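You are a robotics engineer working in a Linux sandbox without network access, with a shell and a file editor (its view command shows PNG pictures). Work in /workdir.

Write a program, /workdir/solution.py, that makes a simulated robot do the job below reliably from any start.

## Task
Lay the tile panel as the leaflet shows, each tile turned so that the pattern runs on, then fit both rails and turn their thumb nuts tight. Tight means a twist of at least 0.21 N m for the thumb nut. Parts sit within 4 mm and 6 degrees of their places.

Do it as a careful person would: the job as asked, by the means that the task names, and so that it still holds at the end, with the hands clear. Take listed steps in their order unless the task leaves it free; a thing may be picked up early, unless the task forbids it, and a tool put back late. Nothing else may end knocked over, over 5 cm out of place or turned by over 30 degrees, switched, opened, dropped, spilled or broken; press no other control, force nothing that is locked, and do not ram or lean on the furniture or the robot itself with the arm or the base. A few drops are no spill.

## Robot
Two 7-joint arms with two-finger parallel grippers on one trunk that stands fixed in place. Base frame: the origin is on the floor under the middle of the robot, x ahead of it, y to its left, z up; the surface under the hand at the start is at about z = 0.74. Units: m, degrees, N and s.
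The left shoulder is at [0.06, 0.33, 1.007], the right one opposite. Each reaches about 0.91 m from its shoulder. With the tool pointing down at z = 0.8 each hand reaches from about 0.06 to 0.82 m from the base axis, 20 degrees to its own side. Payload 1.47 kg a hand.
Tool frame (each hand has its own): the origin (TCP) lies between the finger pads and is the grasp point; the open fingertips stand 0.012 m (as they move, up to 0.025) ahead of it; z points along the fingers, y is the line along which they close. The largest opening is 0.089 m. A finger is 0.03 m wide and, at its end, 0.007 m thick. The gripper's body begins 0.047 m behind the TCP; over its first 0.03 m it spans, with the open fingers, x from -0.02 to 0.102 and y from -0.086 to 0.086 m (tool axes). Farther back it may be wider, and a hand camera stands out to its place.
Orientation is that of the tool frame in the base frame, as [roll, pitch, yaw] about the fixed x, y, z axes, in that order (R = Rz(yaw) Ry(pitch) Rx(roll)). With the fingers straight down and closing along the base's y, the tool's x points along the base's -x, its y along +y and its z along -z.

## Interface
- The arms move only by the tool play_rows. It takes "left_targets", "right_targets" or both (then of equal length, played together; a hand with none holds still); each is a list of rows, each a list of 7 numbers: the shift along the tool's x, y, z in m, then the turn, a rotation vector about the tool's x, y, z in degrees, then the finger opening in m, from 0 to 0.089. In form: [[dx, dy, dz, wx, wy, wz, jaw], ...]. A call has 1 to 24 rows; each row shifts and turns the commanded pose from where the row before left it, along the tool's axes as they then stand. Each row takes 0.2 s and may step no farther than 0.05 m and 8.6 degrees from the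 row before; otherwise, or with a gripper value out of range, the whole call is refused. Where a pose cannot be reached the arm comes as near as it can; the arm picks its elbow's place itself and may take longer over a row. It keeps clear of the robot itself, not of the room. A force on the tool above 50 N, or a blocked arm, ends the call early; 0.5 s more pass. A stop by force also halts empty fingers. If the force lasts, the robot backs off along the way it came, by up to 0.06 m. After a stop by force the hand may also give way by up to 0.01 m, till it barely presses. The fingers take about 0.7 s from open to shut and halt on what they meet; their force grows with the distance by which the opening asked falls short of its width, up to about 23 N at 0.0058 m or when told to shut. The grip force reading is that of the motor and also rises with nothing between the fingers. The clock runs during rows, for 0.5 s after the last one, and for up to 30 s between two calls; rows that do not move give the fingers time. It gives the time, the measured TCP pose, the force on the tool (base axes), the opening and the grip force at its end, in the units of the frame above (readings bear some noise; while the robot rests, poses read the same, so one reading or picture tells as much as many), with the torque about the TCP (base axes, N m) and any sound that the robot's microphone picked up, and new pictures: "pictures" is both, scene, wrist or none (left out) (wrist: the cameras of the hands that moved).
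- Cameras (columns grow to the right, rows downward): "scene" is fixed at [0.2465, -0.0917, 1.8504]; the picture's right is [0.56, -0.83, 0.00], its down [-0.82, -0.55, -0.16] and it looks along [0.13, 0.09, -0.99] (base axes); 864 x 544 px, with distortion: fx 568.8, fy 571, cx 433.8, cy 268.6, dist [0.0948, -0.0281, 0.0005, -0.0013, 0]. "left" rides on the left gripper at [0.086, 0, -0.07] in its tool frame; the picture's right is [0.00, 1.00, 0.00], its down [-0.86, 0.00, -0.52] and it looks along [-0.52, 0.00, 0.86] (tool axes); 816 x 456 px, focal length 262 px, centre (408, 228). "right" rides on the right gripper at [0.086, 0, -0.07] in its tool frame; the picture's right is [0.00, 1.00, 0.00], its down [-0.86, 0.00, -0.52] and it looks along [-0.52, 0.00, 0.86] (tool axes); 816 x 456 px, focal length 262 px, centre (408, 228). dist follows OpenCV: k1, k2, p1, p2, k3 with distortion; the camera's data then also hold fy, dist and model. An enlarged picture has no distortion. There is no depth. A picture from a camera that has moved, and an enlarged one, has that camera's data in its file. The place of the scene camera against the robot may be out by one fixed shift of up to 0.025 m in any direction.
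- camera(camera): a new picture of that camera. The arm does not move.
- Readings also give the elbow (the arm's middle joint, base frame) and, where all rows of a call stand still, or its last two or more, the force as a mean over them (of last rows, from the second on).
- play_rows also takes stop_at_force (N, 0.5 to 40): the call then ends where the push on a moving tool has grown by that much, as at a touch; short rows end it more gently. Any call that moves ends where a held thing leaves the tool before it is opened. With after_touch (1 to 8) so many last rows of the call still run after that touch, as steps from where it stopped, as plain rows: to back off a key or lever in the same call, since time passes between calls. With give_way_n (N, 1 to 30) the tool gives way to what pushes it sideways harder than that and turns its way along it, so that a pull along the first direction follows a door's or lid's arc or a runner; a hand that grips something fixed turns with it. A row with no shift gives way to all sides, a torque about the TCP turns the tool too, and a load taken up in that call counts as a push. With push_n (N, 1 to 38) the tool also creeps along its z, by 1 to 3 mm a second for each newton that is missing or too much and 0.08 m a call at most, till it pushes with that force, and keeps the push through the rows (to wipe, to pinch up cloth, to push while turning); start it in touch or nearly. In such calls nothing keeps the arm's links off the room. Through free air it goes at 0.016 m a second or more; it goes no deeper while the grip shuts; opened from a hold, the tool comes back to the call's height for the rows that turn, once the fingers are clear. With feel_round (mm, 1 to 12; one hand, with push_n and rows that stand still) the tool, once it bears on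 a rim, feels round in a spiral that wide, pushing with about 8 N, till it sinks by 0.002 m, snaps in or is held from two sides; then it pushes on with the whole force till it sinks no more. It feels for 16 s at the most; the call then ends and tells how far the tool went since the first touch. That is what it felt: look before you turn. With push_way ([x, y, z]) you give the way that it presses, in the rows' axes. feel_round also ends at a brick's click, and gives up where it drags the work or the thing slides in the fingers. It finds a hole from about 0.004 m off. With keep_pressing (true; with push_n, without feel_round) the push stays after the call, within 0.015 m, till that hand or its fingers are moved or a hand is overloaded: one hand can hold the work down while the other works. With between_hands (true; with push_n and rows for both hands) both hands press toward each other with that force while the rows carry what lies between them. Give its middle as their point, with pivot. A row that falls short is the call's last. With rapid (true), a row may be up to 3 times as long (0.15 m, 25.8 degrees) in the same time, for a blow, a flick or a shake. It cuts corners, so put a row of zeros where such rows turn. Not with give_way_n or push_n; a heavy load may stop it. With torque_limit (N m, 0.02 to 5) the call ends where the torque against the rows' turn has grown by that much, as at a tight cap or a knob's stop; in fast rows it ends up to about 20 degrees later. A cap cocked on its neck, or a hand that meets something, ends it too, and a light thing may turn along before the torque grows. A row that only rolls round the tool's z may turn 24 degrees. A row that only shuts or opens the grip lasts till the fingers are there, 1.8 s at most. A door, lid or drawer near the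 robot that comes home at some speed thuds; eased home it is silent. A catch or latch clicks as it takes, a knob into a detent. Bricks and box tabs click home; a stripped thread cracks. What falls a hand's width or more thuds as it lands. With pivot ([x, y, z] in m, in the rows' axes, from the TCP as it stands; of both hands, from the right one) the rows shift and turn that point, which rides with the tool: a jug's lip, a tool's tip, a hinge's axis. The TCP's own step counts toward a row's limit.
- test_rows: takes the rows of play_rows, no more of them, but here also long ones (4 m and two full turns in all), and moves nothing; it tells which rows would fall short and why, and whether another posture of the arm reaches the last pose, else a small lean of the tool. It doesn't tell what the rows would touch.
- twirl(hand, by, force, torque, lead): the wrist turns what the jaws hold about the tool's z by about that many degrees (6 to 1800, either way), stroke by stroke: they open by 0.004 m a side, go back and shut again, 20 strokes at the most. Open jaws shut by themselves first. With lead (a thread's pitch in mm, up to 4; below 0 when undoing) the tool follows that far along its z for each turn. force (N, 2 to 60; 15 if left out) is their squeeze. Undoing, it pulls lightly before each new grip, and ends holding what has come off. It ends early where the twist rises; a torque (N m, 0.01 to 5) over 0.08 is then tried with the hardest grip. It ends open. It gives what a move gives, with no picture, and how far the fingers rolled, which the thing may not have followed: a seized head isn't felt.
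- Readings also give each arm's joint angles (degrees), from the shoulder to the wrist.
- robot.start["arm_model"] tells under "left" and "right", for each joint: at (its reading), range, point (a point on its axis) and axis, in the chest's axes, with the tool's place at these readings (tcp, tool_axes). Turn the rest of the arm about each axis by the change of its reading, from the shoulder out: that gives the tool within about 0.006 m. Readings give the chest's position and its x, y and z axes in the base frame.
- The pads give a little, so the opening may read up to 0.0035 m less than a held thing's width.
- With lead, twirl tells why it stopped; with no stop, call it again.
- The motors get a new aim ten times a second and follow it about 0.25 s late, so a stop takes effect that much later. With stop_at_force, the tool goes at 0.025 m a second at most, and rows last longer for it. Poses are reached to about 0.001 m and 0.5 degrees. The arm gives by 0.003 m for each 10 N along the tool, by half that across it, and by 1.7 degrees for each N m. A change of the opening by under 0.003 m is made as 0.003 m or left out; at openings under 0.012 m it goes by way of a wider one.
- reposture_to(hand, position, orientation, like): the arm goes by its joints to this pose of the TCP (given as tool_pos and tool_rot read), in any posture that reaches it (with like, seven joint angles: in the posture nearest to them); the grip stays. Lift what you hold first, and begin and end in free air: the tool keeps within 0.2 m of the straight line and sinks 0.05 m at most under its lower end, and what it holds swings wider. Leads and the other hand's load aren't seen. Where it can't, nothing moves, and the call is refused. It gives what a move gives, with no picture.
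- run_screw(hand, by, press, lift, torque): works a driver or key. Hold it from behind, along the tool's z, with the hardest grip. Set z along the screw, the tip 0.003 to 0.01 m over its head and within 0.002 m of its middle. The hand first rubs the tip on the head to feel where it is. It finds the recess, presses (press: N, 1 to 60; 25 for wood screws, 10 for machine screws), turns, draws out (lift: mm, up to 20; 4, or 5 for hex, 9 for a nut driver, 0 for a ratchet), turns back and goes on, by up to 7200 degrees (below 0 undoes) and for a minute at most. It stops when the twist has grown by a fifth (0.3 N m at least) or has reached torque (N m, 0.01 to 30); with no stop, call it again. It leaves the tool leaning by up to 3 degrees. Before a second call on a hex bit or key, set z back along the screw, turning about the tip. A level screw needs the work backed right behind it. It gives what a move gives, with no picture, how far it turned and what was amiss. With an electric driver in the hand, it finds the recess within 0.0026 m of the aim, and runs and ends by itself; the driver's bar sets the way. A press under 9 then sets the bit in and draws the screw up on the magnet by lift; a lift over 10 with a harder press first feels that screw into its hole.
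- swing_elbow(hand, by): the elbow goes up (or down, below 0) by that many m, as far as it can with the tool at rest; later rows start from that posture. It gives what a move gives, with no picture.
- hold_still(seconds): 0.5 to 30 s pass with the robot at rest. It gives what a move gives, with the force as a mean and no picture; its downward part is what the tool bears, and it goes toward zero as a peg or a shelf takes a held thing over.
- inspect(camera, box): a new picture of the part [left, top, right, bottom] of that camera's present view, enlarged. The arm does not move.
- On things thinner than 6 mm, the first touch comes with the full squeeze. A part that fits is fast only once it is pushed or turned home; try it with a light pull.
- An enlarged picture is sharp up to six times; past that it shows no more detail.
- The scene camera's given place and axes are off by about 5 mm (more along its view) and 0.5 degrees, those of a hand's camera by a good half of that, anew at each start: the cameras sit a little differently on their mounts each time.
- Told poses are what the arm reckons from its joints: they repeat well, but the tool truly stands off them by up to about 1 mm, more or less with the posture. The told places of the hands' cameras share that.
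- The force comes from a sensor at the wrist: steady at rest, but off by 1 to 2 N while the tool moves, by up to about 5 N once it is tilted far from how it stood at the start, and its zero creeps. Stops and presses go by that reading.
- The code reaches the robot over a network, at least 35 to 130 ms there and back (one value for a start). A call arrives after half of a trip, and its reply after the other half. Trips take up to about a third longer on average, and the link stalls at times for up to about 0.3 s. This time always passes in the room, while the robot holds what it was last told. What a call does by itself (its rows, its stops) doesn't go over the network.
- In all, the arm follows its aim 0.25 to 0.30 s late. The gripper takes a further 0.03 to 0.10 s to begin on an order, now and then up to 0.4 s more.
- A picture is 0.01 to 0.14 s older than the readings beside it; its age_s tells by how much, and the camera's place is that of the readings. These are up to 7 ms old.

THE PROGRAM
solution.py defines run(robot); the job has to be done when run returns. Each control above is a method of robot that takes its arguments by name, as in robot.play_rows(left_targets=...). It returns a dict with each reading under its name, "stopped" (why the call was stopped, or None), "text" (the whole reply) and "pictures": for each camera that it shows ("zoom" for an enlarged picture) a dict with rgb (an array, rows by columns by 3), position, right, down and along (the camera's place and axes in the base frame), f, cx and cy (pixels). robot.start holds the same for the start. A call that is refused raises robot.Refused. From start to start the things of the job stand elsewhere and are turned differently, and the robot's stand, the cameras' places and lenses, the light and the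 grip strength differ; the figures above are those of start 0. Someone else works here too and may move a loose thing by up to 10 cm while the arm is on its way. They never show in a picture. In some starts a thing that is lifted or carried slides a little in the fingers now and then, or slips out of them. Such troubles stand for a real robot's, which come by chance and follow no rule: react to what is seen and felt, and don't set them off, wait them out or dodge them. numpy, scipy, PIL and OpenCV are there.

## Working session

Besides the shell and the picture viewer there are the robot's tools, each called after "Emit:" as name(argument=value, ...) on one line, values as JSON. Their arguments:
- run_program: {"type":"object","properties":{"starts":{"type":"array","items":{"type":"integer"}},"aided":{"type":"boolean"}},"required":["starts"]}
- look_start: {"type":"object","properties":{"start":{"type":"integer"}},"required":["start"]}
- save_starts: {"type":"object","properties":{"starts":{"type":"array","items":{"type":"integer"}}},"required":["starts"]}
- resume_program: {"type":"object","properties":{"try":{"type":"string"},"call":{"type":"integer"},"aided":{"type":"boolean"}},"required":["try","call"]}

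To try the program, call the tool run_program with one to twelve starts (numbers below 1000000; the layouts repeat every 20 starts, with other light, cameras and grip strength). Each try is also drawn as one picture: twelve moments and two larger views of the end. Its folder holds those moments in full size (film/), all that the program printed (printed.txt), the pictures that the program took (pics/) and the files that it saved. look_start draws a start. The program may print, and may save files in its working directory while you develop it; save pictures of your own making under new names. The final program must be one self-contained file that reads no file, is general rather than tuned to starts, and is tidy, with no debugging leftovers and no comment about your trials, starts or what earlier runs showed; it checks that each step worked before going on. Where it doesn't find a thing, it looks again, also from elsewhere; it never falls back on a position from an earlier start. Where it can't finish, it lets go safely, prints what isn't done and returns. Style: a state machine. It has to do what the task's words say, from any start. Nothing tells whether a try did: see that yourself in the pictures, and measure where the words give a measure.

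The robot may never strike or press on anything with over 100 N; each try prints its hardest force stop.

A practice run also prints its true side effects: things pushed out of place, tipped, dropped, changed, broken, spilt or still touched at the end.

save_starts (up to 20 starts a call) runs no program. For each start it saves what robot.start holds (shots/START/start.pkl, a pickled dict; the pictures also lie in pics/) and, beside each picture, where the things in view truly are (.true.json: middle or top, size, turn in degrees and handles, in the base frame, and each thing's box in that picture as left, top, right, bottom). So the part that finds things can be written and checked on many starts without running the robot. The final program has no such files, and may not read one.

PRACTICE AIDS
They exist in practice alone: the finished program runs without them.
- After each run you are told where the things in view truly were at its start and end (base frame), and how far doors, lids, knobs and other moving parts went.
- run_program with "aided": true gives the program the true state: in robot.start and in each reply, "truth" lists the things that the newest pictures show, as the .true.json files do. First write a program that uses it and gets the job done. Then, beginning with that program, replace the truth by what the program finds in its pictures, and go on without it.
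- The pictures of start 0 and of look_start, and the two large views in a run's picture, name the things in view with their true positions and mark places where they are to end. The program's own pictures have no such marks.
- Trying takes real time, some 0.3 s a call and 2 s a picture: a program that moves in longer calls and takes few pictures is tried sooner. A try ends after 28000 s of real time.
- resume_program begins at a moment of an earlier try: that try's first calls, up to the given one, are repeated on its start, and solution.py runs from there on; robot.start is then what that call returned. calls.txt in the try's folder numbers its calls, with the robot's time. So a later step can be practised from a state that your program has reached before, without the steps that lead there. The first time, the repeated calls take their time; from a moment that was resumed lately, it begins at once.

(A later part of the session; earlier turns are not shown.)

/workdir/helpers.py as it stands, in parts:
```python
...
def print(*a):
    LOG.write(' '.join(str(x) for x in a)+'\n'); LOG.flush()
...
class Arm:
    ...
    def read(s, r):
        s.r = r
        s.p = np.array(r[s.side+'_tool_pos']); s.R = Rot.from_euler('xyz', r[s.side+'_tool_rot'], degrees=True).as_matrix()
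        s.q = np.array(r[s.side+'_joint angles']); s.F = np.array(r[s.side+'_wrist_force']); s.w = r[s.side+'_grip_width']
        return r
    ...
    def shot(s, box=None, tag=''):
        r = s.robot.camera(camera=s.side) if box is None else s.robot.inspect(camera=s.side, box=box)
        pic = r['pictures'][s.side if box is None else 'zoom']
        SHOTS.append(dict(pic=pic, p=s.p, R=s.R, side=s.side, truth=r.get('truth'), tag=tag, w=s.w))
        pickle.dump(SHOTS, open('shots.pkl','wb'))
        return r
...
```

Emit:
run_program(starts=[0], aided=true)

```text
start 0: the program ran to its end; ended at 123 s after 94 calls; force stops 0; side effects: none; picture: runs/007_start0/film.png
truly, at the start (base frame, m): little red tile middle [0.491, 0.3, 0.76], turned -70.0 degrees; little blue tile middle [0.618, 0.442, 0.755], turned -122.0 degrees; little blue tile middle [0.414, 0.176, 0.76], turned 161.0 degrees; little red tile middle [0.407, -0.204, 0.76], turned 1.0 degrees; little blue tile middle [0.406, -0.283, 0.76], turned -92.0 degrees; little orange tile middle [0.406, -0.371, 0.76], turned -91.0 degrees; little orange tile middle [0.488, 0.195, 0.76], turned -92.0 degrees; little blue tile middle [0.488, -0.283, 0.76], turned 88.0 degrees; little blue tile middle [0.57, 0.195, 0.76], turned -3.0 degrees; little orange tile middle [0.506, -0.382, 0.76], turned -179.0 degrees; little orange tile middle [0.562, -0.207, 0.76], turned 126.0 degrees; little blue tile middle [0.498, 0.444, 0.755], turned 114.0 degrees; little red tile middle [0.385, 0.296, 0.76], turned 11.0 degrees; little blue tile middle [0.569, 0.273, 0.76], turned -8.0 degrees; little blue tile middle [0.488, -0.195, 0.76], turned -90.0 degrees; little red tile middle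 [0.438, -0.442, 0.754], turned -93.0 degrees
truly, at the end (base frame, m): little red tile middle [0.491, 0.3, 0.76], turned -70.0 degrees; little blue tile middle [0.618, 0.442, 0.755], turned -122.0 degrees; little blue tile middle [0.414, 0.176, 0.76], turned 161.0 degrees; little red tile middle [0.407, -0.204, 0.76], turned 1.0 degrees; little blue tile middle [0.406, -0.283, 0.76], turned -92.0 degrees; little orange tile middle [0.406, -0.371, 0.76], turned -91.0 degrees; little orange tile middle [0.488, 0.195, 0.76], turned -92.0 degrees; little blue tile middle [0.488, -0.283, 0.76], turned 88.0 degrees; little blue tile middle [0.57, 0.195, 0.76], turned -3.0 degrees; little orange tile middle [0.506, -0.382, 0.76], turned -179.0 degrees; little orange tile middle [0.562, -0.207, 0.76], turned 126.0 degrees; little blue tile middle [0.498, 0.444, 0.755], turned 113.0 degrees; little red tile middle [0.385, 0.296, 0.76], turned 11.0 degrees; little blue tile middle [0.569, 0.273, 0.76], turned -8.0 degrees; little blue tile middle [0.488, -0.195, 0.76], turned -90.0 degrees; little red tile middle [0.438, -0.443, 0.754], turned -93.0 degrees
```

```bash
cd /workdir; sed -e 's/\[[^]]*\] \(\[[^]]*\] [0-9.]* \)/\1/' runs/007_start0/log.txt | sed -e 's/^right //; s/  */ /g' | grep -v '0.84 *\]' | head -62 | cut -c1-230; python3 -c "
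import pickle, numpy as np, cv2
S=pickle.load(open('runs/007_start0/shots.pkl','rb'))
im=[s['pic']['rgb'][200:,100:716] for s in S[:4]]
cv2.imwrite('tmp/a.png',np.vstack([np.hstack(im[:2]),np.hstack(im[2:4])])[...,::-1])
for s in S[:9]:
    p=s['pic']; print((s['R'].T@(p['position']-s['p'])).round(4), (s['R'].T@p['along']).round(4))
"
```

```text
left go [-42. -30. 0. 131. -0. 79. -62.] 0.0000 t 3.1 [0.3 0.55 1.05] err mm [-0.3 0.2 0.4] deg [-0.1 -0.2 0.2] [ 0. -0.2 0.4] 0.0887 None
go [ 36. 26. 0. 103. -0. 52. 36.] 0.0001 t 7.5 [0.52 0. 0.85] err mm [ 0.4 -0.3 0.4] deg [0.2 0.1 0.1] [ 0.1 -0.1 0.3] 0.0887 None
rest t 8.5 [0.52 0. 0.85] err mm [ 0.2 -0.3 0.6] deg [0.2 0.1 0.2] [ 0.1 -0.1 0.3] 0.0887 None
rest t 9.6 [0.52 0. 0.85] err mm [ 0.2 -0.3 0.5] deg [0.2 0.1 0.2] [0.1 0. 0.2] 0.0887 None
rest t 10.6 [0.52 0. 0.85] err mm [ 0.2 -0.3 0.5] deg [0.2 0.1 0.2] [ 0. -0.1 0.3] 0.0887 None
rest t 11.7 [0.52 0. 0.85] err mm [ 0.2 -0.3 0.5] deg [0.2 0.1 0.2] [ 0.1 -0.1 0.3] 0.0887 None
move t 12.5 [0.52 0. 0.85] err mm [-0.2 0.2 -0.7] deg [-0.3 -0.2 -0.3] [0.1 0.2 0.2] 0.0887 None
move t 13.3 [0.52 0. 0.85] err mm [-0.3 0.3 0.4] deg [0.2 0.1 0.2] [-0.2 -0.1 0.4] 0.0887 None
move t 14.1 [0.52 0. 0.85] err mm [ 0.5 -0.4 -0.6] deg [0.2 0.1 0.2] [0. 0. 0.2] 0.0887 None
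small
move t 14.9 [ 0.5208 -0.0004 0.8494] err mm [-0.2 0.3 0.3] deg [0. 0. 0.] [0. 0. 0.2] 0.0887 None
move t 15.7 [ 0.5209 -0.0001 0.8497] err mm [-0.4 -0.1 -0.1] deg [0. 0. 0.] [0. 0. 0.2] 0.0887 None
move t 16.7 [ 0.5208 -0.0002 0.8496] err mm [0.1 0.2 0.2] deg [0. 0. 0.] [-0.3 -0.2 0.2] 0.0887 None
move t 18.1 [0.52 0. 0.85] err mm [ 0.4 -0.4 -0.2] deg [-0.2 -0.2 -0.3] [0.1 0. 0.3] 0.05 None
move t 19.6 [0.52 0. 0.85] err mm [-0.1 0.3 -0.4] deg [0.2 0.1 0.2] [ 0. -0.1 0.2] 0.0268 None
move t 21.1 [0.52 0. 0.85] err mm [ 0.1 -0. 1. ] deg [-0.2 -0.2 -0.3] [0. 0. 0.1] 0.0 None
== touch plate 0
move t 22.7 [0.52 0. 0.795] err mm [-0.4 -0.2 -0.6] deg [-0. 0.3 0.2] [0.2 0. 0.1] 0.0 None
move t 25.1 [0.52 0. 0.772] err mm [ 0. -0.4 16.7] deg [-0. 0.3 0.2] [-0.1 -0.1 0.4] 0.0 stopped in row 9 (right hand): the force on the tool changed by as much as was asked; the commanded pose now lies on the row's line, as far a
time: 25.1 | stopped in row 9 (right hand): the force on the tool changed by as much as was asked; the commanded pose now lies on the row's line, as far along as the tool got
rest t 26.1 [ 0.5201 -0.0003 0.7887] err mm [0. 0. 0.] deg [0. 0. 0.] [ 0. -0.1 0.2] 0.0 None
== touch plate 0.021
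move t 28.5 [0.52 0. 0.795] err mm [ 0.2 -0. -0.2] deg [0.2 0. 0.1] [ 0.1 -0.1 0.1] 0.0207 None
move t 30.9 [0.52 0. 0.772] err mm [ 0.4 -0.1 17.6] deg [0.2 0. 0.1] [-0.1 -0.2 0.6] 0.0207 stopped in row 9 (right hand): the force on the tool changed by as much as was asked; the commanded pose now lies on the row's line, as fa
time: 30.9 | stopped in row 9 (right hand): the force on the tool changed by as much as was asked; the commanded pose now lies on the row's line, as far along as the tool got
rest t 31.9 [0.5204 0. 0.7897] err mm [0. 0. 0.] deg [0. 0. 0.] [ 0.1 -0.1 0.3] 0.0207 None
== touch plate 0.027
move t 34.4 [0.52 0. 0.795] err mm [-0.3 0.1 -0.5] deg [-0.1 -0. 0.1] [-0.1 0. 0.2] 0.0268 None
move t 36.7 [0.52 0. 0.772] err mm [-0.1 0.5 17.4] deg [-0.1 0. 0. ] [0. 0. 0.5] 0.0268 stopped in row 9 (right hand): the force on the tool changed by as much as was asked; the commanded pose now lies on the row's line, as far al
time: 36.7 | stopped in row 9 (right hand): the force on the tool changed by as much as was asked; the commanded pose now lies on the row's line, as far along as the tool got
rest t 37.7 [0.5199 0.0006 0.7894] err mm [0. 0. 0.] deg [0. 0. 0.] [0.1 0. 0.4] 0.0268 None
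== touch plate 0.05
move t 40.3 [0.52 0. 0.795] err mm [0.4 0.7 0. ] deg [-0. -0. 0.1] [0.1 0. 0.2] 0.05 None
move t 43.1 [0.52 0. 0.772] err mm [ 0.4 1. 15.2] deg [-0. -0. 0.1] [-0.3 -0.1 0.8] 0.05 stopped in row 11 (right hand): the force on the tool changed by as much as was asked; the commanded pose now lies on the row's line, as far 
time: 43.1 | stopped in row 11 (right hand): the force on the tool changed by as much as was asked; the commanded pose now lies on the row's line, as far along as the tool got
rest t 44.1 [0.5204 0.0011 0.7872] err mm [0. 0. 0.] deg [0. 0. 0.] [-0.1 0. 0.5] 0.05 None
== touch plate 0.07
move t 46.7 [0.52 0. 0.795] err mm [-0.2 0.1 0.1] deg [ 0. -0. -0.4] [0.1 0.2 0.1] 0.0699 None
move t 50.4 [0.52 0. 0.772] err mm [-0.1 0.4 11. ] deg [-0. -0. 0.1] [-0.1 -0.1 0.8] 0.0699 stopped in row 16 (right hand): the force on the tool changed by as much as was asked; the commanded pose now lies on the row's line, as f
time: 50.4 | stopped in row 16 (right hand): the force on the tool changed by as much as was asked; the commanded pose now lies on the row's line, as far along as the tool got
rest t 51.4 [0.52 0.0004 0.783 ] err mm [0. 0. 0.] deg [0. 0. 0.] [-0.1 0. 0.7] 0.0699 None
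== touch plate 0.089
move t 53.8 [0.52 0. 0.795] err mm [0.3 0.3 0.5] deg [-0. 0. 0.] [0.1 0. 0.1] 0.0887 None
move t 58.8 [0.52 0. 0.772] err mm [-0.2 0.4 4.6] deg [-0. 0. 0.] [0.1 0. 0.7] 0.0887 stopped in row 22 (right hand): the force on the tool changed by as much as was asked; the commanded pose now lies on the row's line, as far alo
time: 58.8 | stopped in row 22 (right hand): the force on the tool changed by as much as was asked; the commanded pose now lies on the row's line, as far along as the tool got
rest t 59.9 [0.5199 0.0005 0.7766] err mm [0. 0. 0.] deg [0. 0. 0.] [0. 0. 0.5] 0.0887 None
== touch plate fast
move t 62.4 [0.52 0. 0.8 ] err mm [ 0.1 -0.7 -0.5] deg [-0. 0.1 0. ] [0.1 0. 0.2] 0.0 None
move t 63.9 [0.52 0. 0.772] err mm [-0.3 0.5 16.5] deg [-0.1 0.1 0. ] [ 0.1 -0.2 0.5] 0.0 stopped in row 5 (right hand): the force on the tool changed by as much as was asked; the commanded pose now lies on the row's line, as far 
time: 63.9 | stopped in row 5 (right hand): the force on the tool changed by as much as was asked; the commanded pose now lies on the row's line, as far along as the tool got
rest t 65.0 [0.5197 0.0006 0.7885] err mm [0. 0. 0.] deg [0. 0. 0.] [0.2 0. 0.2] 0.0 None
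== touch far rail
move t 67.8 [0.632 0. 0.806] err mm [-0.4 -0.1 -0.5] deg [-0.1 0.1 0. ] [0.2 0. 0. ] 0.0 None
move t 70.4 [0.632 0. 0.78 ] err mm [-0.4 0. 18.5] deg [-0.1 0.1 0. ] [-0.3 -0.1 0.7] 0.0 stopped in row 10 (right hand): the force on the tool changed by as much as was asked; the commanded pose now lies on the row's line, as far
time: 70.4 | stopped in row 10 (right hand): the force on the tool changed by as much as was asked; the commanded pose now lies on the row's line, as far along as the tool got
rest t 71.4 [0.6317 0. 0.7985] err mm [0. 0. 0.] deg [0. 0. 0.] [-0.1 0.1 0.3] 0.0 None
== touch stud
move t 75.8 [ 0.52 -0.113 0.825] err mm [1.1 0.8 1.3] deg [-0. -0.1 0. ] [0.1 0. 0. ] 0.0 None
move t 79.0 [ 0.52 -0.113 0.79 ] err mm [ 1.3 0.9 20.7] deg [-0. -0.1 0. ] [0.1 0. 0.5] 0.0 stopped in row 13 (right hand): the force on the tool changed by as much as was asked; the commanded pose now lies on the row's line, as f
time: 79.0 | stopped in row 13 (right hand): the force on the tool changed by as much as was asked; the commanded pose now lies on the row's line, as far along as the tool got
rest t 80.0 [ 0.5213 -0.112 0.8107] err mm [0. 0. 0.] deg [0. 0. 0.] [ 0.1 -0.1 0.4] 0.0 None
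== touch pin
[ 0.0859 -0.0003 -0.0703] [-0.5192 -0.0009  0.8546]
[ 0.086  -0.0004 -0.0702] [-5.189e-01 -6.000e-04  8.549e-01]
[ 0.0858 -0.0004 -0.0702] [-0.5185 -0.0011  0.855 ]
[ 0.0857 -0.0003 -0.07  ] [-0.5186 -0.0013  0.855 ]
[ 0.0859 -0.0005 -0.0703] [-5.185e-01 -8.000e-04  8.551e-01]
[ 0.0859 -0.0005 -0.0703] [-5.185e-01 -8.000e-04  8.551e-01]
[ 0.0859 -0.0005 -0.0703] [-5.185e-01 -8.000e-04  8.551e-01]
[ 0.0856  0.0002 -0.0704] [-0.5178  0.0015  0.8555]
[ 0.0857  0.0002 -0.0703] [-0.5178  0.0015  0.8555]
```

View /workdir/tmp/a.png

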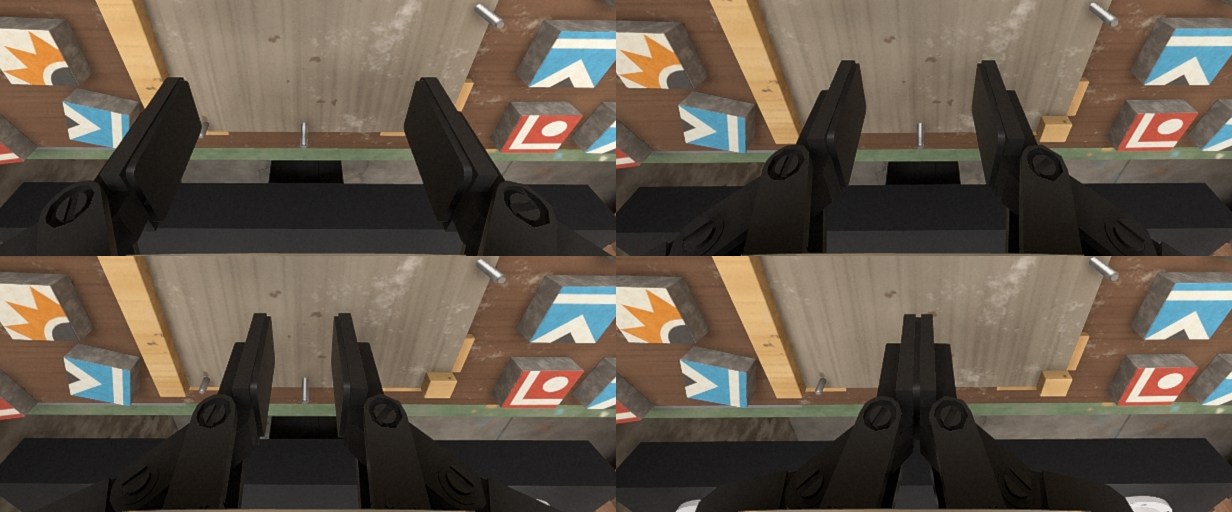

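```bash
cd /workdir; grep -A4 -E "touch (pin|board)" runs/007_start0/log.txt | grep -E "==|rest" | cut -c1-70
mkdir -p src; cat > src/p1_geom.py <<'EOF'
"""Lays the tile panel row by row, fits both rails and turns both thumb nuts tight.

Lengths are in metres and angles in degrees unless a name says otherwise.  A pose is a
4 x 4 matrix.  The panel's frame has its origin on the plate, in the middle of the tile
field, x toward the far fixed rail and y toward the left one.  Every loose part has its
origin in the middle of its top face, with z out of that face.
"""
import cv2
import numpy as np
from scipy.spatial.transform import Rotation

MM = 0.001
TABLE_Z = 0.74
BOARD_H, PLATE_H = 12 * MM, 12 * MM
BOARD_HALF = (0.165, 0.42)
FIELD = 101 * MM                      # half the width of the tile field
BAR_W, BAR_H = 22 * MM, 10 * MM       # the fixed rails and the corner block
POST_LINE, PIN_AT = 112 * MM, 85 * MM
STUD_H, PIN_H = 22 * MM, 17 * MM
TILE, TILE_H = 50 * MM, 16 * MM
RAIL_L, RAIL_W, RAIL_H, RAIL_BORE = 202 * MM, 21 * MM, 10 * MM, 3.5 * MM
NUT_R, NUT_DISC, NUT_H, NUT_BOSS, NUT_BORE = 14 * MM, 11 * MM, 19 * MM, 8 * MM, 3.2 * MM
NUT_FLATS = 27 * MM
NUT_TORQUE, NUT_LEAD_MM = 0.21, 1.0
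JAW_OPEN = 0.089
COLOURS = ("red", "blue", "orange")


# ---------------------------------------------------------------- geometry

def rotv(v):
    return cv2.Rodrigues(np.asarray(v, float).reshape(3, 1))[0]


def logr(R):
    return Rotation.from_matrix(R).as_rotvec()


def rz(deg):
    return rotv([0, 0, np.radians(deg)])


def ry(deg):
    return rotv([0, np.radians(deg), 0])


def pose(p=(0, 0, 0), R=None):
    T = np.eye(4)
    T[:3, 3] = p
    if R is not None:
        T[:3, :3] = R
    return T


def inv(T):
    return pose(-T[:3, :3].T @ T[:3, 3], T[:3, :3].T)


def apply(T, P):
    return np.asarray(P, float) @ T[:3, :3].T + T[:3, 3]


def shifted(T, d):
    return pose(T[:3, 3] + d, T[:3, :3])


def nudged(T, x):
    """T moved by x[:3] and turned by x[3:6] (radians), both along its own axes."""
    return T @ pose(x[:3], rotv(x[3:6]))


def yaw_of(T):
    return np.degrees(np.arctan2(T[1, 0] - T[0, 1], T[0, 0] + T[1, 1]))


def tilt_of(T):
    return np.degrees(np.arccos(np.clip(T[2, 2], -1, 1)))


def turn_between(A, B):
    return np.degrees(np.linalg.norm(logr(A[:3, :3].T @ B[:3, :3])))


def apart(A, B):
    return np.linalg.norm(A[:2, 3] - B[:2, 3])


def unit(v):
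    return v / np.maximum(np.linalg.norm(v, axis=-1, keepdims=True), 1e-12)


def wrap(deg, period=360):
    return (deg + period / 2) % period - period / 2


def grid(*axes):
    return np.stack(np.meshgrid(*axes, indexing="ij"), -1).reshape(-1, len(axes))


UP = np.array([0.0, 0.0, 1.0])
FLIP = np.diag([1.0, -1.0, -1.0])     # a tool that points down, its camera toward +x
EOF
cat > src/p2_fit.py <<'EOF'


# ---------------------------------------------------------------- pictures and edge fitting

CAMERA_MOUNT = pose([0.086, 0, -0.07], ry(-31.14) @ rz(90))


class Picture:
    """A hand camera's picture with the pose of the tool that took it."""

    def __init__(self, shot, tool, mount, jaw):
        self.f, self.centre = shot["f"], np.array([shot["cx"], shot["cy"]])
        rgb = np.asarray(shot["rgb"])
        self.rgb = cv2.GaussianBlur(rgb.astype(np.float32), (0, 0), 0.7)
        self.size = np.array(rgb.shape[1::-1])
        self.tool, self.mount, self.jaw = tool, mount, jaw

    @property
    def camera(self):
        return self.tool @ self.mount

    def project(self, P, camera=None):
        C = apply(inv(self.camera if camera is None else camera), P)
        return self.f * C[..., :2] / np.maximum(C[..., 2:], 1e-3) + self.centre - 0.5

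    def on_plane(self, uv, z):
        ray = np.append((np.asarray(uv) + 0.5 - self.centre) / self.f, 1)
        ray, eye = self.camera[:3, :3] @ ray, self.camera[:3, 3]
        return eye + ray * (z - eye[2]) / ray[2]

    def shows(self, P, margin=3):
        """Which points lie in the picture and are not behind a finger."""
        uv = self.project(P)
        inside = np.all((uv > margin) & (uv < self.size - 1 - margin), -1)
        eye = self.mount[:3, 3]
        ray = apply(inv(self.tool), P) - eye
        for x in (0.016, 0.0, -0.016):
            share = (x - eye[0]) / np.minimum(ray[..., 0], -1e-9)
            hit = eye + ray * share[..., None]
            back = tip_reach(self.jaw) + 1.5 * MM - hit[..., 2]
            out = np.abs(hit[..., 1]) - self.jaw / 2
            wide = np.where(back < 0.018, 0.009, 0.016 + 0.6 * np.maximum(back - 0.035, 0))
            inner = np.where(back < 0.045, -1.5 * MM, -0.03)
            inside &= ~((share < 1) & (back > 0) & (out > inner) & (out < wide))
        return inside

    def sample(self, uv, image=None):
        image = self.rgb if image is None else image
        flat = np.float32(uv).reshape(-1, uv.shape[-2], 2)
        out = cv2.remap(image, flat, None, cv2.INTER_LINEAR, borderMode=cv2.BORDER_REPLICATE)
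        return out.reshape(uv.shape[:-1] + image.shape[2:])

    def scale_at(self, p):
        """Pixels for one metre at the point p."""
        return self.f / np.linalg.norm(self.camera[:3, 3] - p)


def tip_reach(jaw):
    """How far the fingertips stand ahead of the TCP at an opening."""
    return np.interp(jaw, [0, 0.015, 0.027, 0.05, 0.06, 0.07, 0.08, 0.089],
                     [0.0249, 0.0255, 0.0253, 0.0231, 0.0213, 0.0189, 0.0158, 0.0124])


def edge(a, b, tone, step):
    """Rows of (point, direction, tone) along a to b; the tone is stronger on the left."""
    a, b = (np.append(p, 0.0)[:3] for p in (a, b))
    n = max(1, int(np.linalg.norm(b - a) / step))
    t = (np.arange(n) + 1) / (n + 1)
    return np.hstack([a + t[:, None] * (b - a), np.tile(np.r_[unit(b - a), tone], (n, 1))])


def chain(points, tone, step):
    return np.vstack([edge(a, b, tone, step) for a, b in zip(points, points[1:])])


def arc(centre, radius, tone, n, first=0, last=360):
    """Like edge, anticlockwise round a centre; the tone is stronger inside."""
    a = np.radians(first + (last - first) * (np.arange(n) + 0.5) / n)
    out = np.c_[np.cos(a), np.sin(a), 0 * a]
    return np.hstack([np.append(centre, 0.0)[:3] + radius * out, np.cross(UP, out),
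                      np.tile(tone, (n, 1))])


def find_edges(pic, T, edges, reach):
    """Searches across each model edge for its step in the picture.

    Returns the model points, the picture's normals, the pixels found and their weights.
    """
    P = apply(T, edges[:, :3])
    scale = pic.scale_at(T[:3, 3])
    keep = pic.shows(P)
    edges, P = edges[keep], P[keep]
    if len(P) == 0:
        return np.zeros((0, 3)), np.zeros((0, 2)), np.zeros((0, 2)), np.zeros(0)
    uv = pic.project(P)
    along = unit(pic.project(P + 1e-4 * edges[:, 3:6] @ T[:3, :3].T) - uv)
    left = np.c_[along[:, 1], -along[:, 0]]
    span = max(reach * scale, 2.0)
    step = max(0.5, span / 24)
    s = np.arange(-np.ceil(span / step) - 3, np.ceil(span / step) + 4) * step
    line = uv[:, None] + s[None, :, None] * left[:, None]
    side = max(1.0, 0.4 * MM * scale) * along[:, None]
    colours = sum(pic.sample(line + k * side) for k in (-1, 0, 1)) / 3
    tone = np.einsum("nsc,nc->ns", colours, edges[:, 6:9])
    rise = tone[:, 4:] + tone[:, 3:-1] - tone[:, 1:-3] - tone[:, :-4]
    s = s[2:-2]
    k = 1 + np.argmax((rise * (1 - 0.4 * (s / s[-1]) ** 2))[:, 1:-1], 1)
    lo, peak, hi = (rise[np.arange(len(k)), k + j] for j in (-1, 0, 1))
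    fine = np.clip(0.5 * (lo - hi) / np.minimum(lo - 2 * peak + hi, -1e-6), -1, 1)
    weight = np.clip(peak / max(0.6 * np.percentile(peak, 75), 6.0), 0, 1) ** 2
    return edges[:, :3], left, uv + (s[k] + fine * step)[:, None] * left, weight


def least_squares(residuals, x, slack, weight, width):
    """Robust Gauss-Newton; slack is how far each unknown is expected to stray from zero."""
    for _ in range(3):
        r = residuals(x)
        J = np.stack([(residuals(x + 1e-6 * e) - r) / 1e-6 for e in np.eye(len(x))], 1)
        w = weight / (1 + (r / width) ** 2) ** 2 / width ** 2
        H = J.T @ (J * w[:, None]) + np.diag(1 / slack ** 2)
        x = x - np.linalg.solve(H, J.T @ (w * r) + x / slack ** 2)
    return x


def fit_pose(pics, model, T, reaches, shift=0.01, lift=0.01, lean=20.0, turn=20.0, mount=None):
    """Moves the pose T until the edges of model(eye) lie on the steps in the pictures.

    With mount (slack in metres and degrees), the camera's seat on the hand is fitted too.
    Returns the pose, the share of the model's edges that agree, and the camera's seat.
    """
    slack = [shift, shift, lift, *np.radians([lean, lean, turn]), 0.3]
    if mount:
        slack += [mount[0]] * 3 + [np.radians(mount[1])] * 3
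    x = np.zeros(len(slack))
    seat = pics[0].mount.copy()

    def seat_at(x):
        return nudged(seat, x[7:]) if mount else seat

    def residuals(x):
        at, mounted = nudged(T, x), seat_at(x)
        return np.concatenate([
            np.sum(n * (pic.project(apply(at, P), pic.tool @ (mounted if mount else pic.mount))
                        - uv), 1) + x[6] for pic, (P, n, uv, _) in zip(pics, found)])

    for reach in reaches:
        at = nudged(T, x)
        if mount:
            for pic in pics:
                pic.mount = seat_at(x)
        found = [find_edges(pic, at, model(apply(inv(at), pic.camera[:3, 3])), reach)
                 for pic in pics]
        weight = np.concatenate([f[3] for f in found])
        if len(weight) < 12:
            return T, 0.0, seat
        scale = np.concatenate([np.full(len(f[3]), pic.scale_at(at[:3, 3]))
                                for pic, f in zip(pics, found)])
        x = least_squares(residuals, x, np.array(slack), weight,
                          np.maximum(0.45 * reach * scale, 0.7))
    near = np.abs(residuals(x)) < np.maximum(0.45 * reaches[-1] * scale, 0.7)
    return nudged(T, x), float(np.mean(near & (weight > 0.1))), seat_at(x)
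EOF
cat > tmp/m3.py <<'EOF'
exec(open('src/p1_geom.py').read()+open('src/p2_fit.py').read())
import pickle
np.set_printoptions(precision=2, suppress=True, linewidth=160)
S=pickle.load(open('runs/007_start0/shots.pkl','rb'))[4:]
pics=[Picture(s['pic'],pose(s['p'],s['R']),CAMERA_MOUNT.copy(),s['w']) for s in S]
print(CAMERA_MOUNT[:3,:3].T)
WOOD=[1,0.3,-0.9]; PL=[0.2,0.6,0.6]
def model(d,eye):
    F,O,H,B=d[:4]; out=[]
    def wall(pts):
        for a,b in zip(pts,pts[1:]):
            a,b=np.array(a),np.array(b); n=np.array([b[1]-a[1],a[0]-b[0]])
            z=0 if n@(eye[:2]-a)>0 else H
            out.append(edge([*a,z],[*b,z],WOOD,0.005))
    wall([(O,-O),(O,O),(-O,O),(-O,F),(F,F),(F,-O),(O,-O)])
    wall([(-O,-O),(-B,-O),(-B,-B),(-O,-B),(-O,-O)])
    out.append(edge([-O,0.07,0],[-O,-0.07,0],PL,0.005)); out.append(edge([-0.07,-O,0],[0.07,-O,0],PL,0.005))
    return np.vstack(out)
d=[0.101,0.123,0.01,0.101]
T=pose([0.52,0,0.764])
fp=pics[::3]
T,q,seat=fit_pose(fp,lambda e:model(d,e),T,[0.008,0.005,0.003,0.002,0.001,0.001],lean=0.01,lift=1e-5,mount=(0.003,0.5))
print(T[:3,3]*1e3,yaw_of(T),q,(inv(CAMERA_MOUNT)@seat)[:3,3]*1e3,np.degrees(logr((inv(CAMERA_MOUNT)@seat)[:3,:3])), seat[:3,3]*1e3)
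for p in pics: p.mount=seat
for p in fp:
    Ti,q,_=fit_pose([p],lambda e:model(d,e),T,[0.002,0.001,0.001]); D=inv(T)@Ti
    print(D[:3,3]*1e3,np.degrees(logr(D[:3,:3])),round(q,2))
    E=model(d,apply(inv(Ti),p.camera[:3,3])); P,n,uv,w=find_edges(p,Ti,E,0.002)
    r=np.sum(n*(uv-p.project(apply(Ti,P))),1)/p.scale_at(T[:3,3])*1e3
    res={}
    for ax in (0,1):
        for v in (0.123,0.101,-0.101,-0.123):
            for z in (0,0.01):
                m=(abs(P[:,ax]-v)<1e-6)&(abs(P[:,2]-z)<1e-6)&(w>0.2)
                if m.sum()>2: res['xy'[ax]+'%d'%(v*1e3)+('t' if z else 'b')]=round(float(np.median(r[m])),2)
    print('   ',res)
# overlay posts
ims=[]
for p in [pics[i] for i in (1,2,4,5,7,8)]:
    im=np.clip(p.rgb,0,255).astype(np.uint8).copy()
    for (x,y,h) in ((0,-.112,.022),(.085,-.112,.017),(-.112,0,.022),(-.112,.085,.017)):
        for z,r in ((0,.003),(h,.002)):
            for u in p.project(apply(T,arc([x,y,z],r,[0,0,0],16)[:,:3])): cv2.circle(im,(int(u[0]*8),int(u[1]*8)),4,(255,0,0),-1,cv2.LINE_AA,3)
    ims.append(im)
cv2.imwrite('tmp/a.png',np.vstack([np.hstack(ims[i:i+2]) for i in (0,2,4)])[...,::-1])
EOF
python3 tmp/m3.py
```

```text
== touch pin
right rest t 87.1 [ 0.6053 -0.1127  0.8017] err mm [0. 0. 0.] deg [0. 
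== touch board
right rest t 93.5 [ 0.5654 -0.2992  0.7767] err mm [0. 0. 0.] deg [0. 
[[ 0.    1.    0.  ]
 [-0.86  0.   -0.52]
 [-0.52  0.    0.86]]
[528.68   0.56 764.  ] 0.5152875005394084 0.751984126984127 [ 1.81 -1.97  9.96] [ 0.2   0.22 -0.43] [ 82.53   1.81 -60.46]
[ 0.49  0.12 -3.32] [-0.1   0.06 -0.05] 0.88
    {'x123t': 0.53, 'x-101b': 0.43, 'x-123b': 0.49, 'x-123t': 0.46, 'y123t': 0.51, 'y101b': 0.7, 'y-101b': 2.46, 'y-123b': 0.52, 'y-123t': 0.42}
[1.65 1.05 0.6 ] [ 0.12  0.06 -0.01] 0.69
    {'x123t': -0.37, 'x101b': 0.55, 'x-101b': 0.67, 'x-123b': 0.69, 'x-123t': 0.7, 'y123t': 2.6, 'y101b': 0.75, 'y-101b': 1.05, 'y-123b': 0.61, 'y-123t': 0.53}
[ 1.81  0.38 -2.64] [-1.09  1.27  0.37] 0.66
    {'x123t': 0.82, 'x101b': 1.47, 'x-101b': 0.85, 'x-123b': 0.65, 'x-123t': 0.48, 'y123t': 0.63, 'y101b': 0.56, 'y-101b': 0.74, 'y-123b': 1.63, 'y-123t': -0.32}
[ 0.56  1.16 -0.25] [-0.04 -0.   -0.09] 0.52
    {'x123t': 2.3, 'x101b': 2.25, 'x-101b': 0.85, 'x-123b': 0.77, 'x-123t': 0.75, 'y123t': 2.47, 'y101b': 0.75, 'y-101b': 0.65, 'y-123b': 0.73, 'y-123t': 0.71}
[-0.81  1.43 -0.54] [ 0.08 -1.17 -0.14] 0.62
    {'x101t': 0.54, 'x-101b': 0.09, 'x-123b': 0.61, 'x-123t': 0.65, 'y123t': 0.82, 'y101b': 0.88, 'y-123b': 0.14, 'y-123t': -0.81}
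[ 1.3   0.64 -2.68] [-0.21  0.74 -0.04] 0.67
    {'x123t': 2.59, 'x101b': 0.54, 'x-101b': 0.59, 'x-123b': 0.41, 'x-123t': 0.24, 'y123t': 0.79, 'y101b': 0.75, 'y-101b': 1.5, 'y-123b': 0.53, 'y-123t': 0.65}
```

```bash
cd /workdir; python3 - <<'EOF'
s=open('tmp/m3.py').read()
s=s.replace("d=[0.101,0.123,0.01,0.101]\nT=pose([0.52,0,0.764])","""import sys
d=[float(a) for a in sys.argv[1:5]]
T=pose([0.528,0,0.764])""").replace("(0.123,0.101,-0.101,-0.123)","(d[1],d[0],-d[3],-d[1])").replace("[0.008,0.005,0.003,0.002,0.001,0.001]","[0.008,0.005,0.003,0.002,0.002,0.002,0.001,0.001,0.001]").replace(".017",".013")
open('tmp/m3.py','w').write(s)
EOF
for a in "0.101 0.126 0.01 0.101" "0.103 0.126 0.01 0.103" "0.102 0.124 0.01 0.102" "0.105 0.127 0.01 0.105"; do python3 tmp/m3.py $a | sed -n 4p; done;  python3 tmp/m3.py 0.103 0.126 0.01 0.103 | tail -12
```

```text
[529.01   0.66 764.  ] 0.6256014810890481 0.8268229166666666 [1.45 2.03 3.21] [ 0.53  0.3  -0.54] [ 82.6    1.45 -68.3 ]
[528.93   0.6  764.  ] 0.5741236746277374 0.7115885416666666 [1.62 0.49 3.41] [ 0.33  0.27 -0.5 ] [ 83.81   1.62 -67.34]
[528.77   0.56 764.  ] 0.5791833363191671 0.7677165354330708 [ 1.9  -0.73  7.63] [ 0.3   0.23 -0.51] [ 82.68   1.9  -63.09]
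[529.07   0.57 764.  ] 0.6755717227362841 0.8003875968992248 [1.75 1.77 0.43] [ 0.38  0.28 -0.62] [ 84.26   1.75 -70.55]
[ 0.52  0.21 -3.56] [-0.15 -0.07 -0.04] 0.91
    {'x126t': 0.71, 'x-103b': 0.68, 'x-126b': 0.7, 'x-126t': 0.58, 'y126t': 0.7, 'y103b': 1.04, 'y-103b': 2.52, 'y-126b': 0.7, 'y-126t': 0.52}
[1.8  1.26 1.18] [-0.09  0.03  0.01] 0.67
    {'x126t': -0.08, 'x103b': 0.69, 'x-103b': 1.08, 'x-126b': 0.8, 'x-126t': 0.8, 'y126t': 1.07, 'y103b': 0.85, 'y-103b': 1.73, 'y-126b': 0.77, 'y-126t': 0.56}
[ 0.21  0.13 -3.27] [ 0.04 -0.18 -0.08] 0.91
    {'x126t': 0.74, 'x103b': 2.66, 'x-103b': 0.5, 'x-126b': 0.73, 'x-126t': 0.55, 'y126t': 0.76, 'y103b': 1.05, 'y-103b': 0.71, 'y-126b': 0.74, 'y-126t': 0.64}
[ 0.59  1.14 -0.33] [-0.05  0.11 -0.08] 0.52
    {'x126t': 2.53, 'x103b': 2.39, 'x-103b': 1.3, 'x-126b': 1.03, 'x-126t': 0.95, 'y126t': 2.53, 'y103b': 0.99, 'y-103b': 1.01, 'y-126b': 1.01, 'y-126t': 0.93}
[-1.11 -0.21 -3.54] [ 0.   -0.05 -0.08] 0.87
    {'x103t': 0.51, 'x-103b': 0.58, 'x-126b': 0.61, 'x-126t': 0.39, 'y126t': 0.55, 'y103b': 0.95, 'y-103b': 2.63, 'y-126b': 0.53, 'y-126t': 0.34}
[ 1.65  0.91 -2.25] [-0.48  0.66 -0.03] 0.66
    {'x126t': 2.65, 'x103b': 0.59, 'x-103b': 0.91, 'x-126b': 0.41, 'x-126t': 0.12, 'y126t': 0.86, 'y103b': 0.93, 'y-103b': 2.16, 'y-126b': 0.59, 'y-126t': 0.58}
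```

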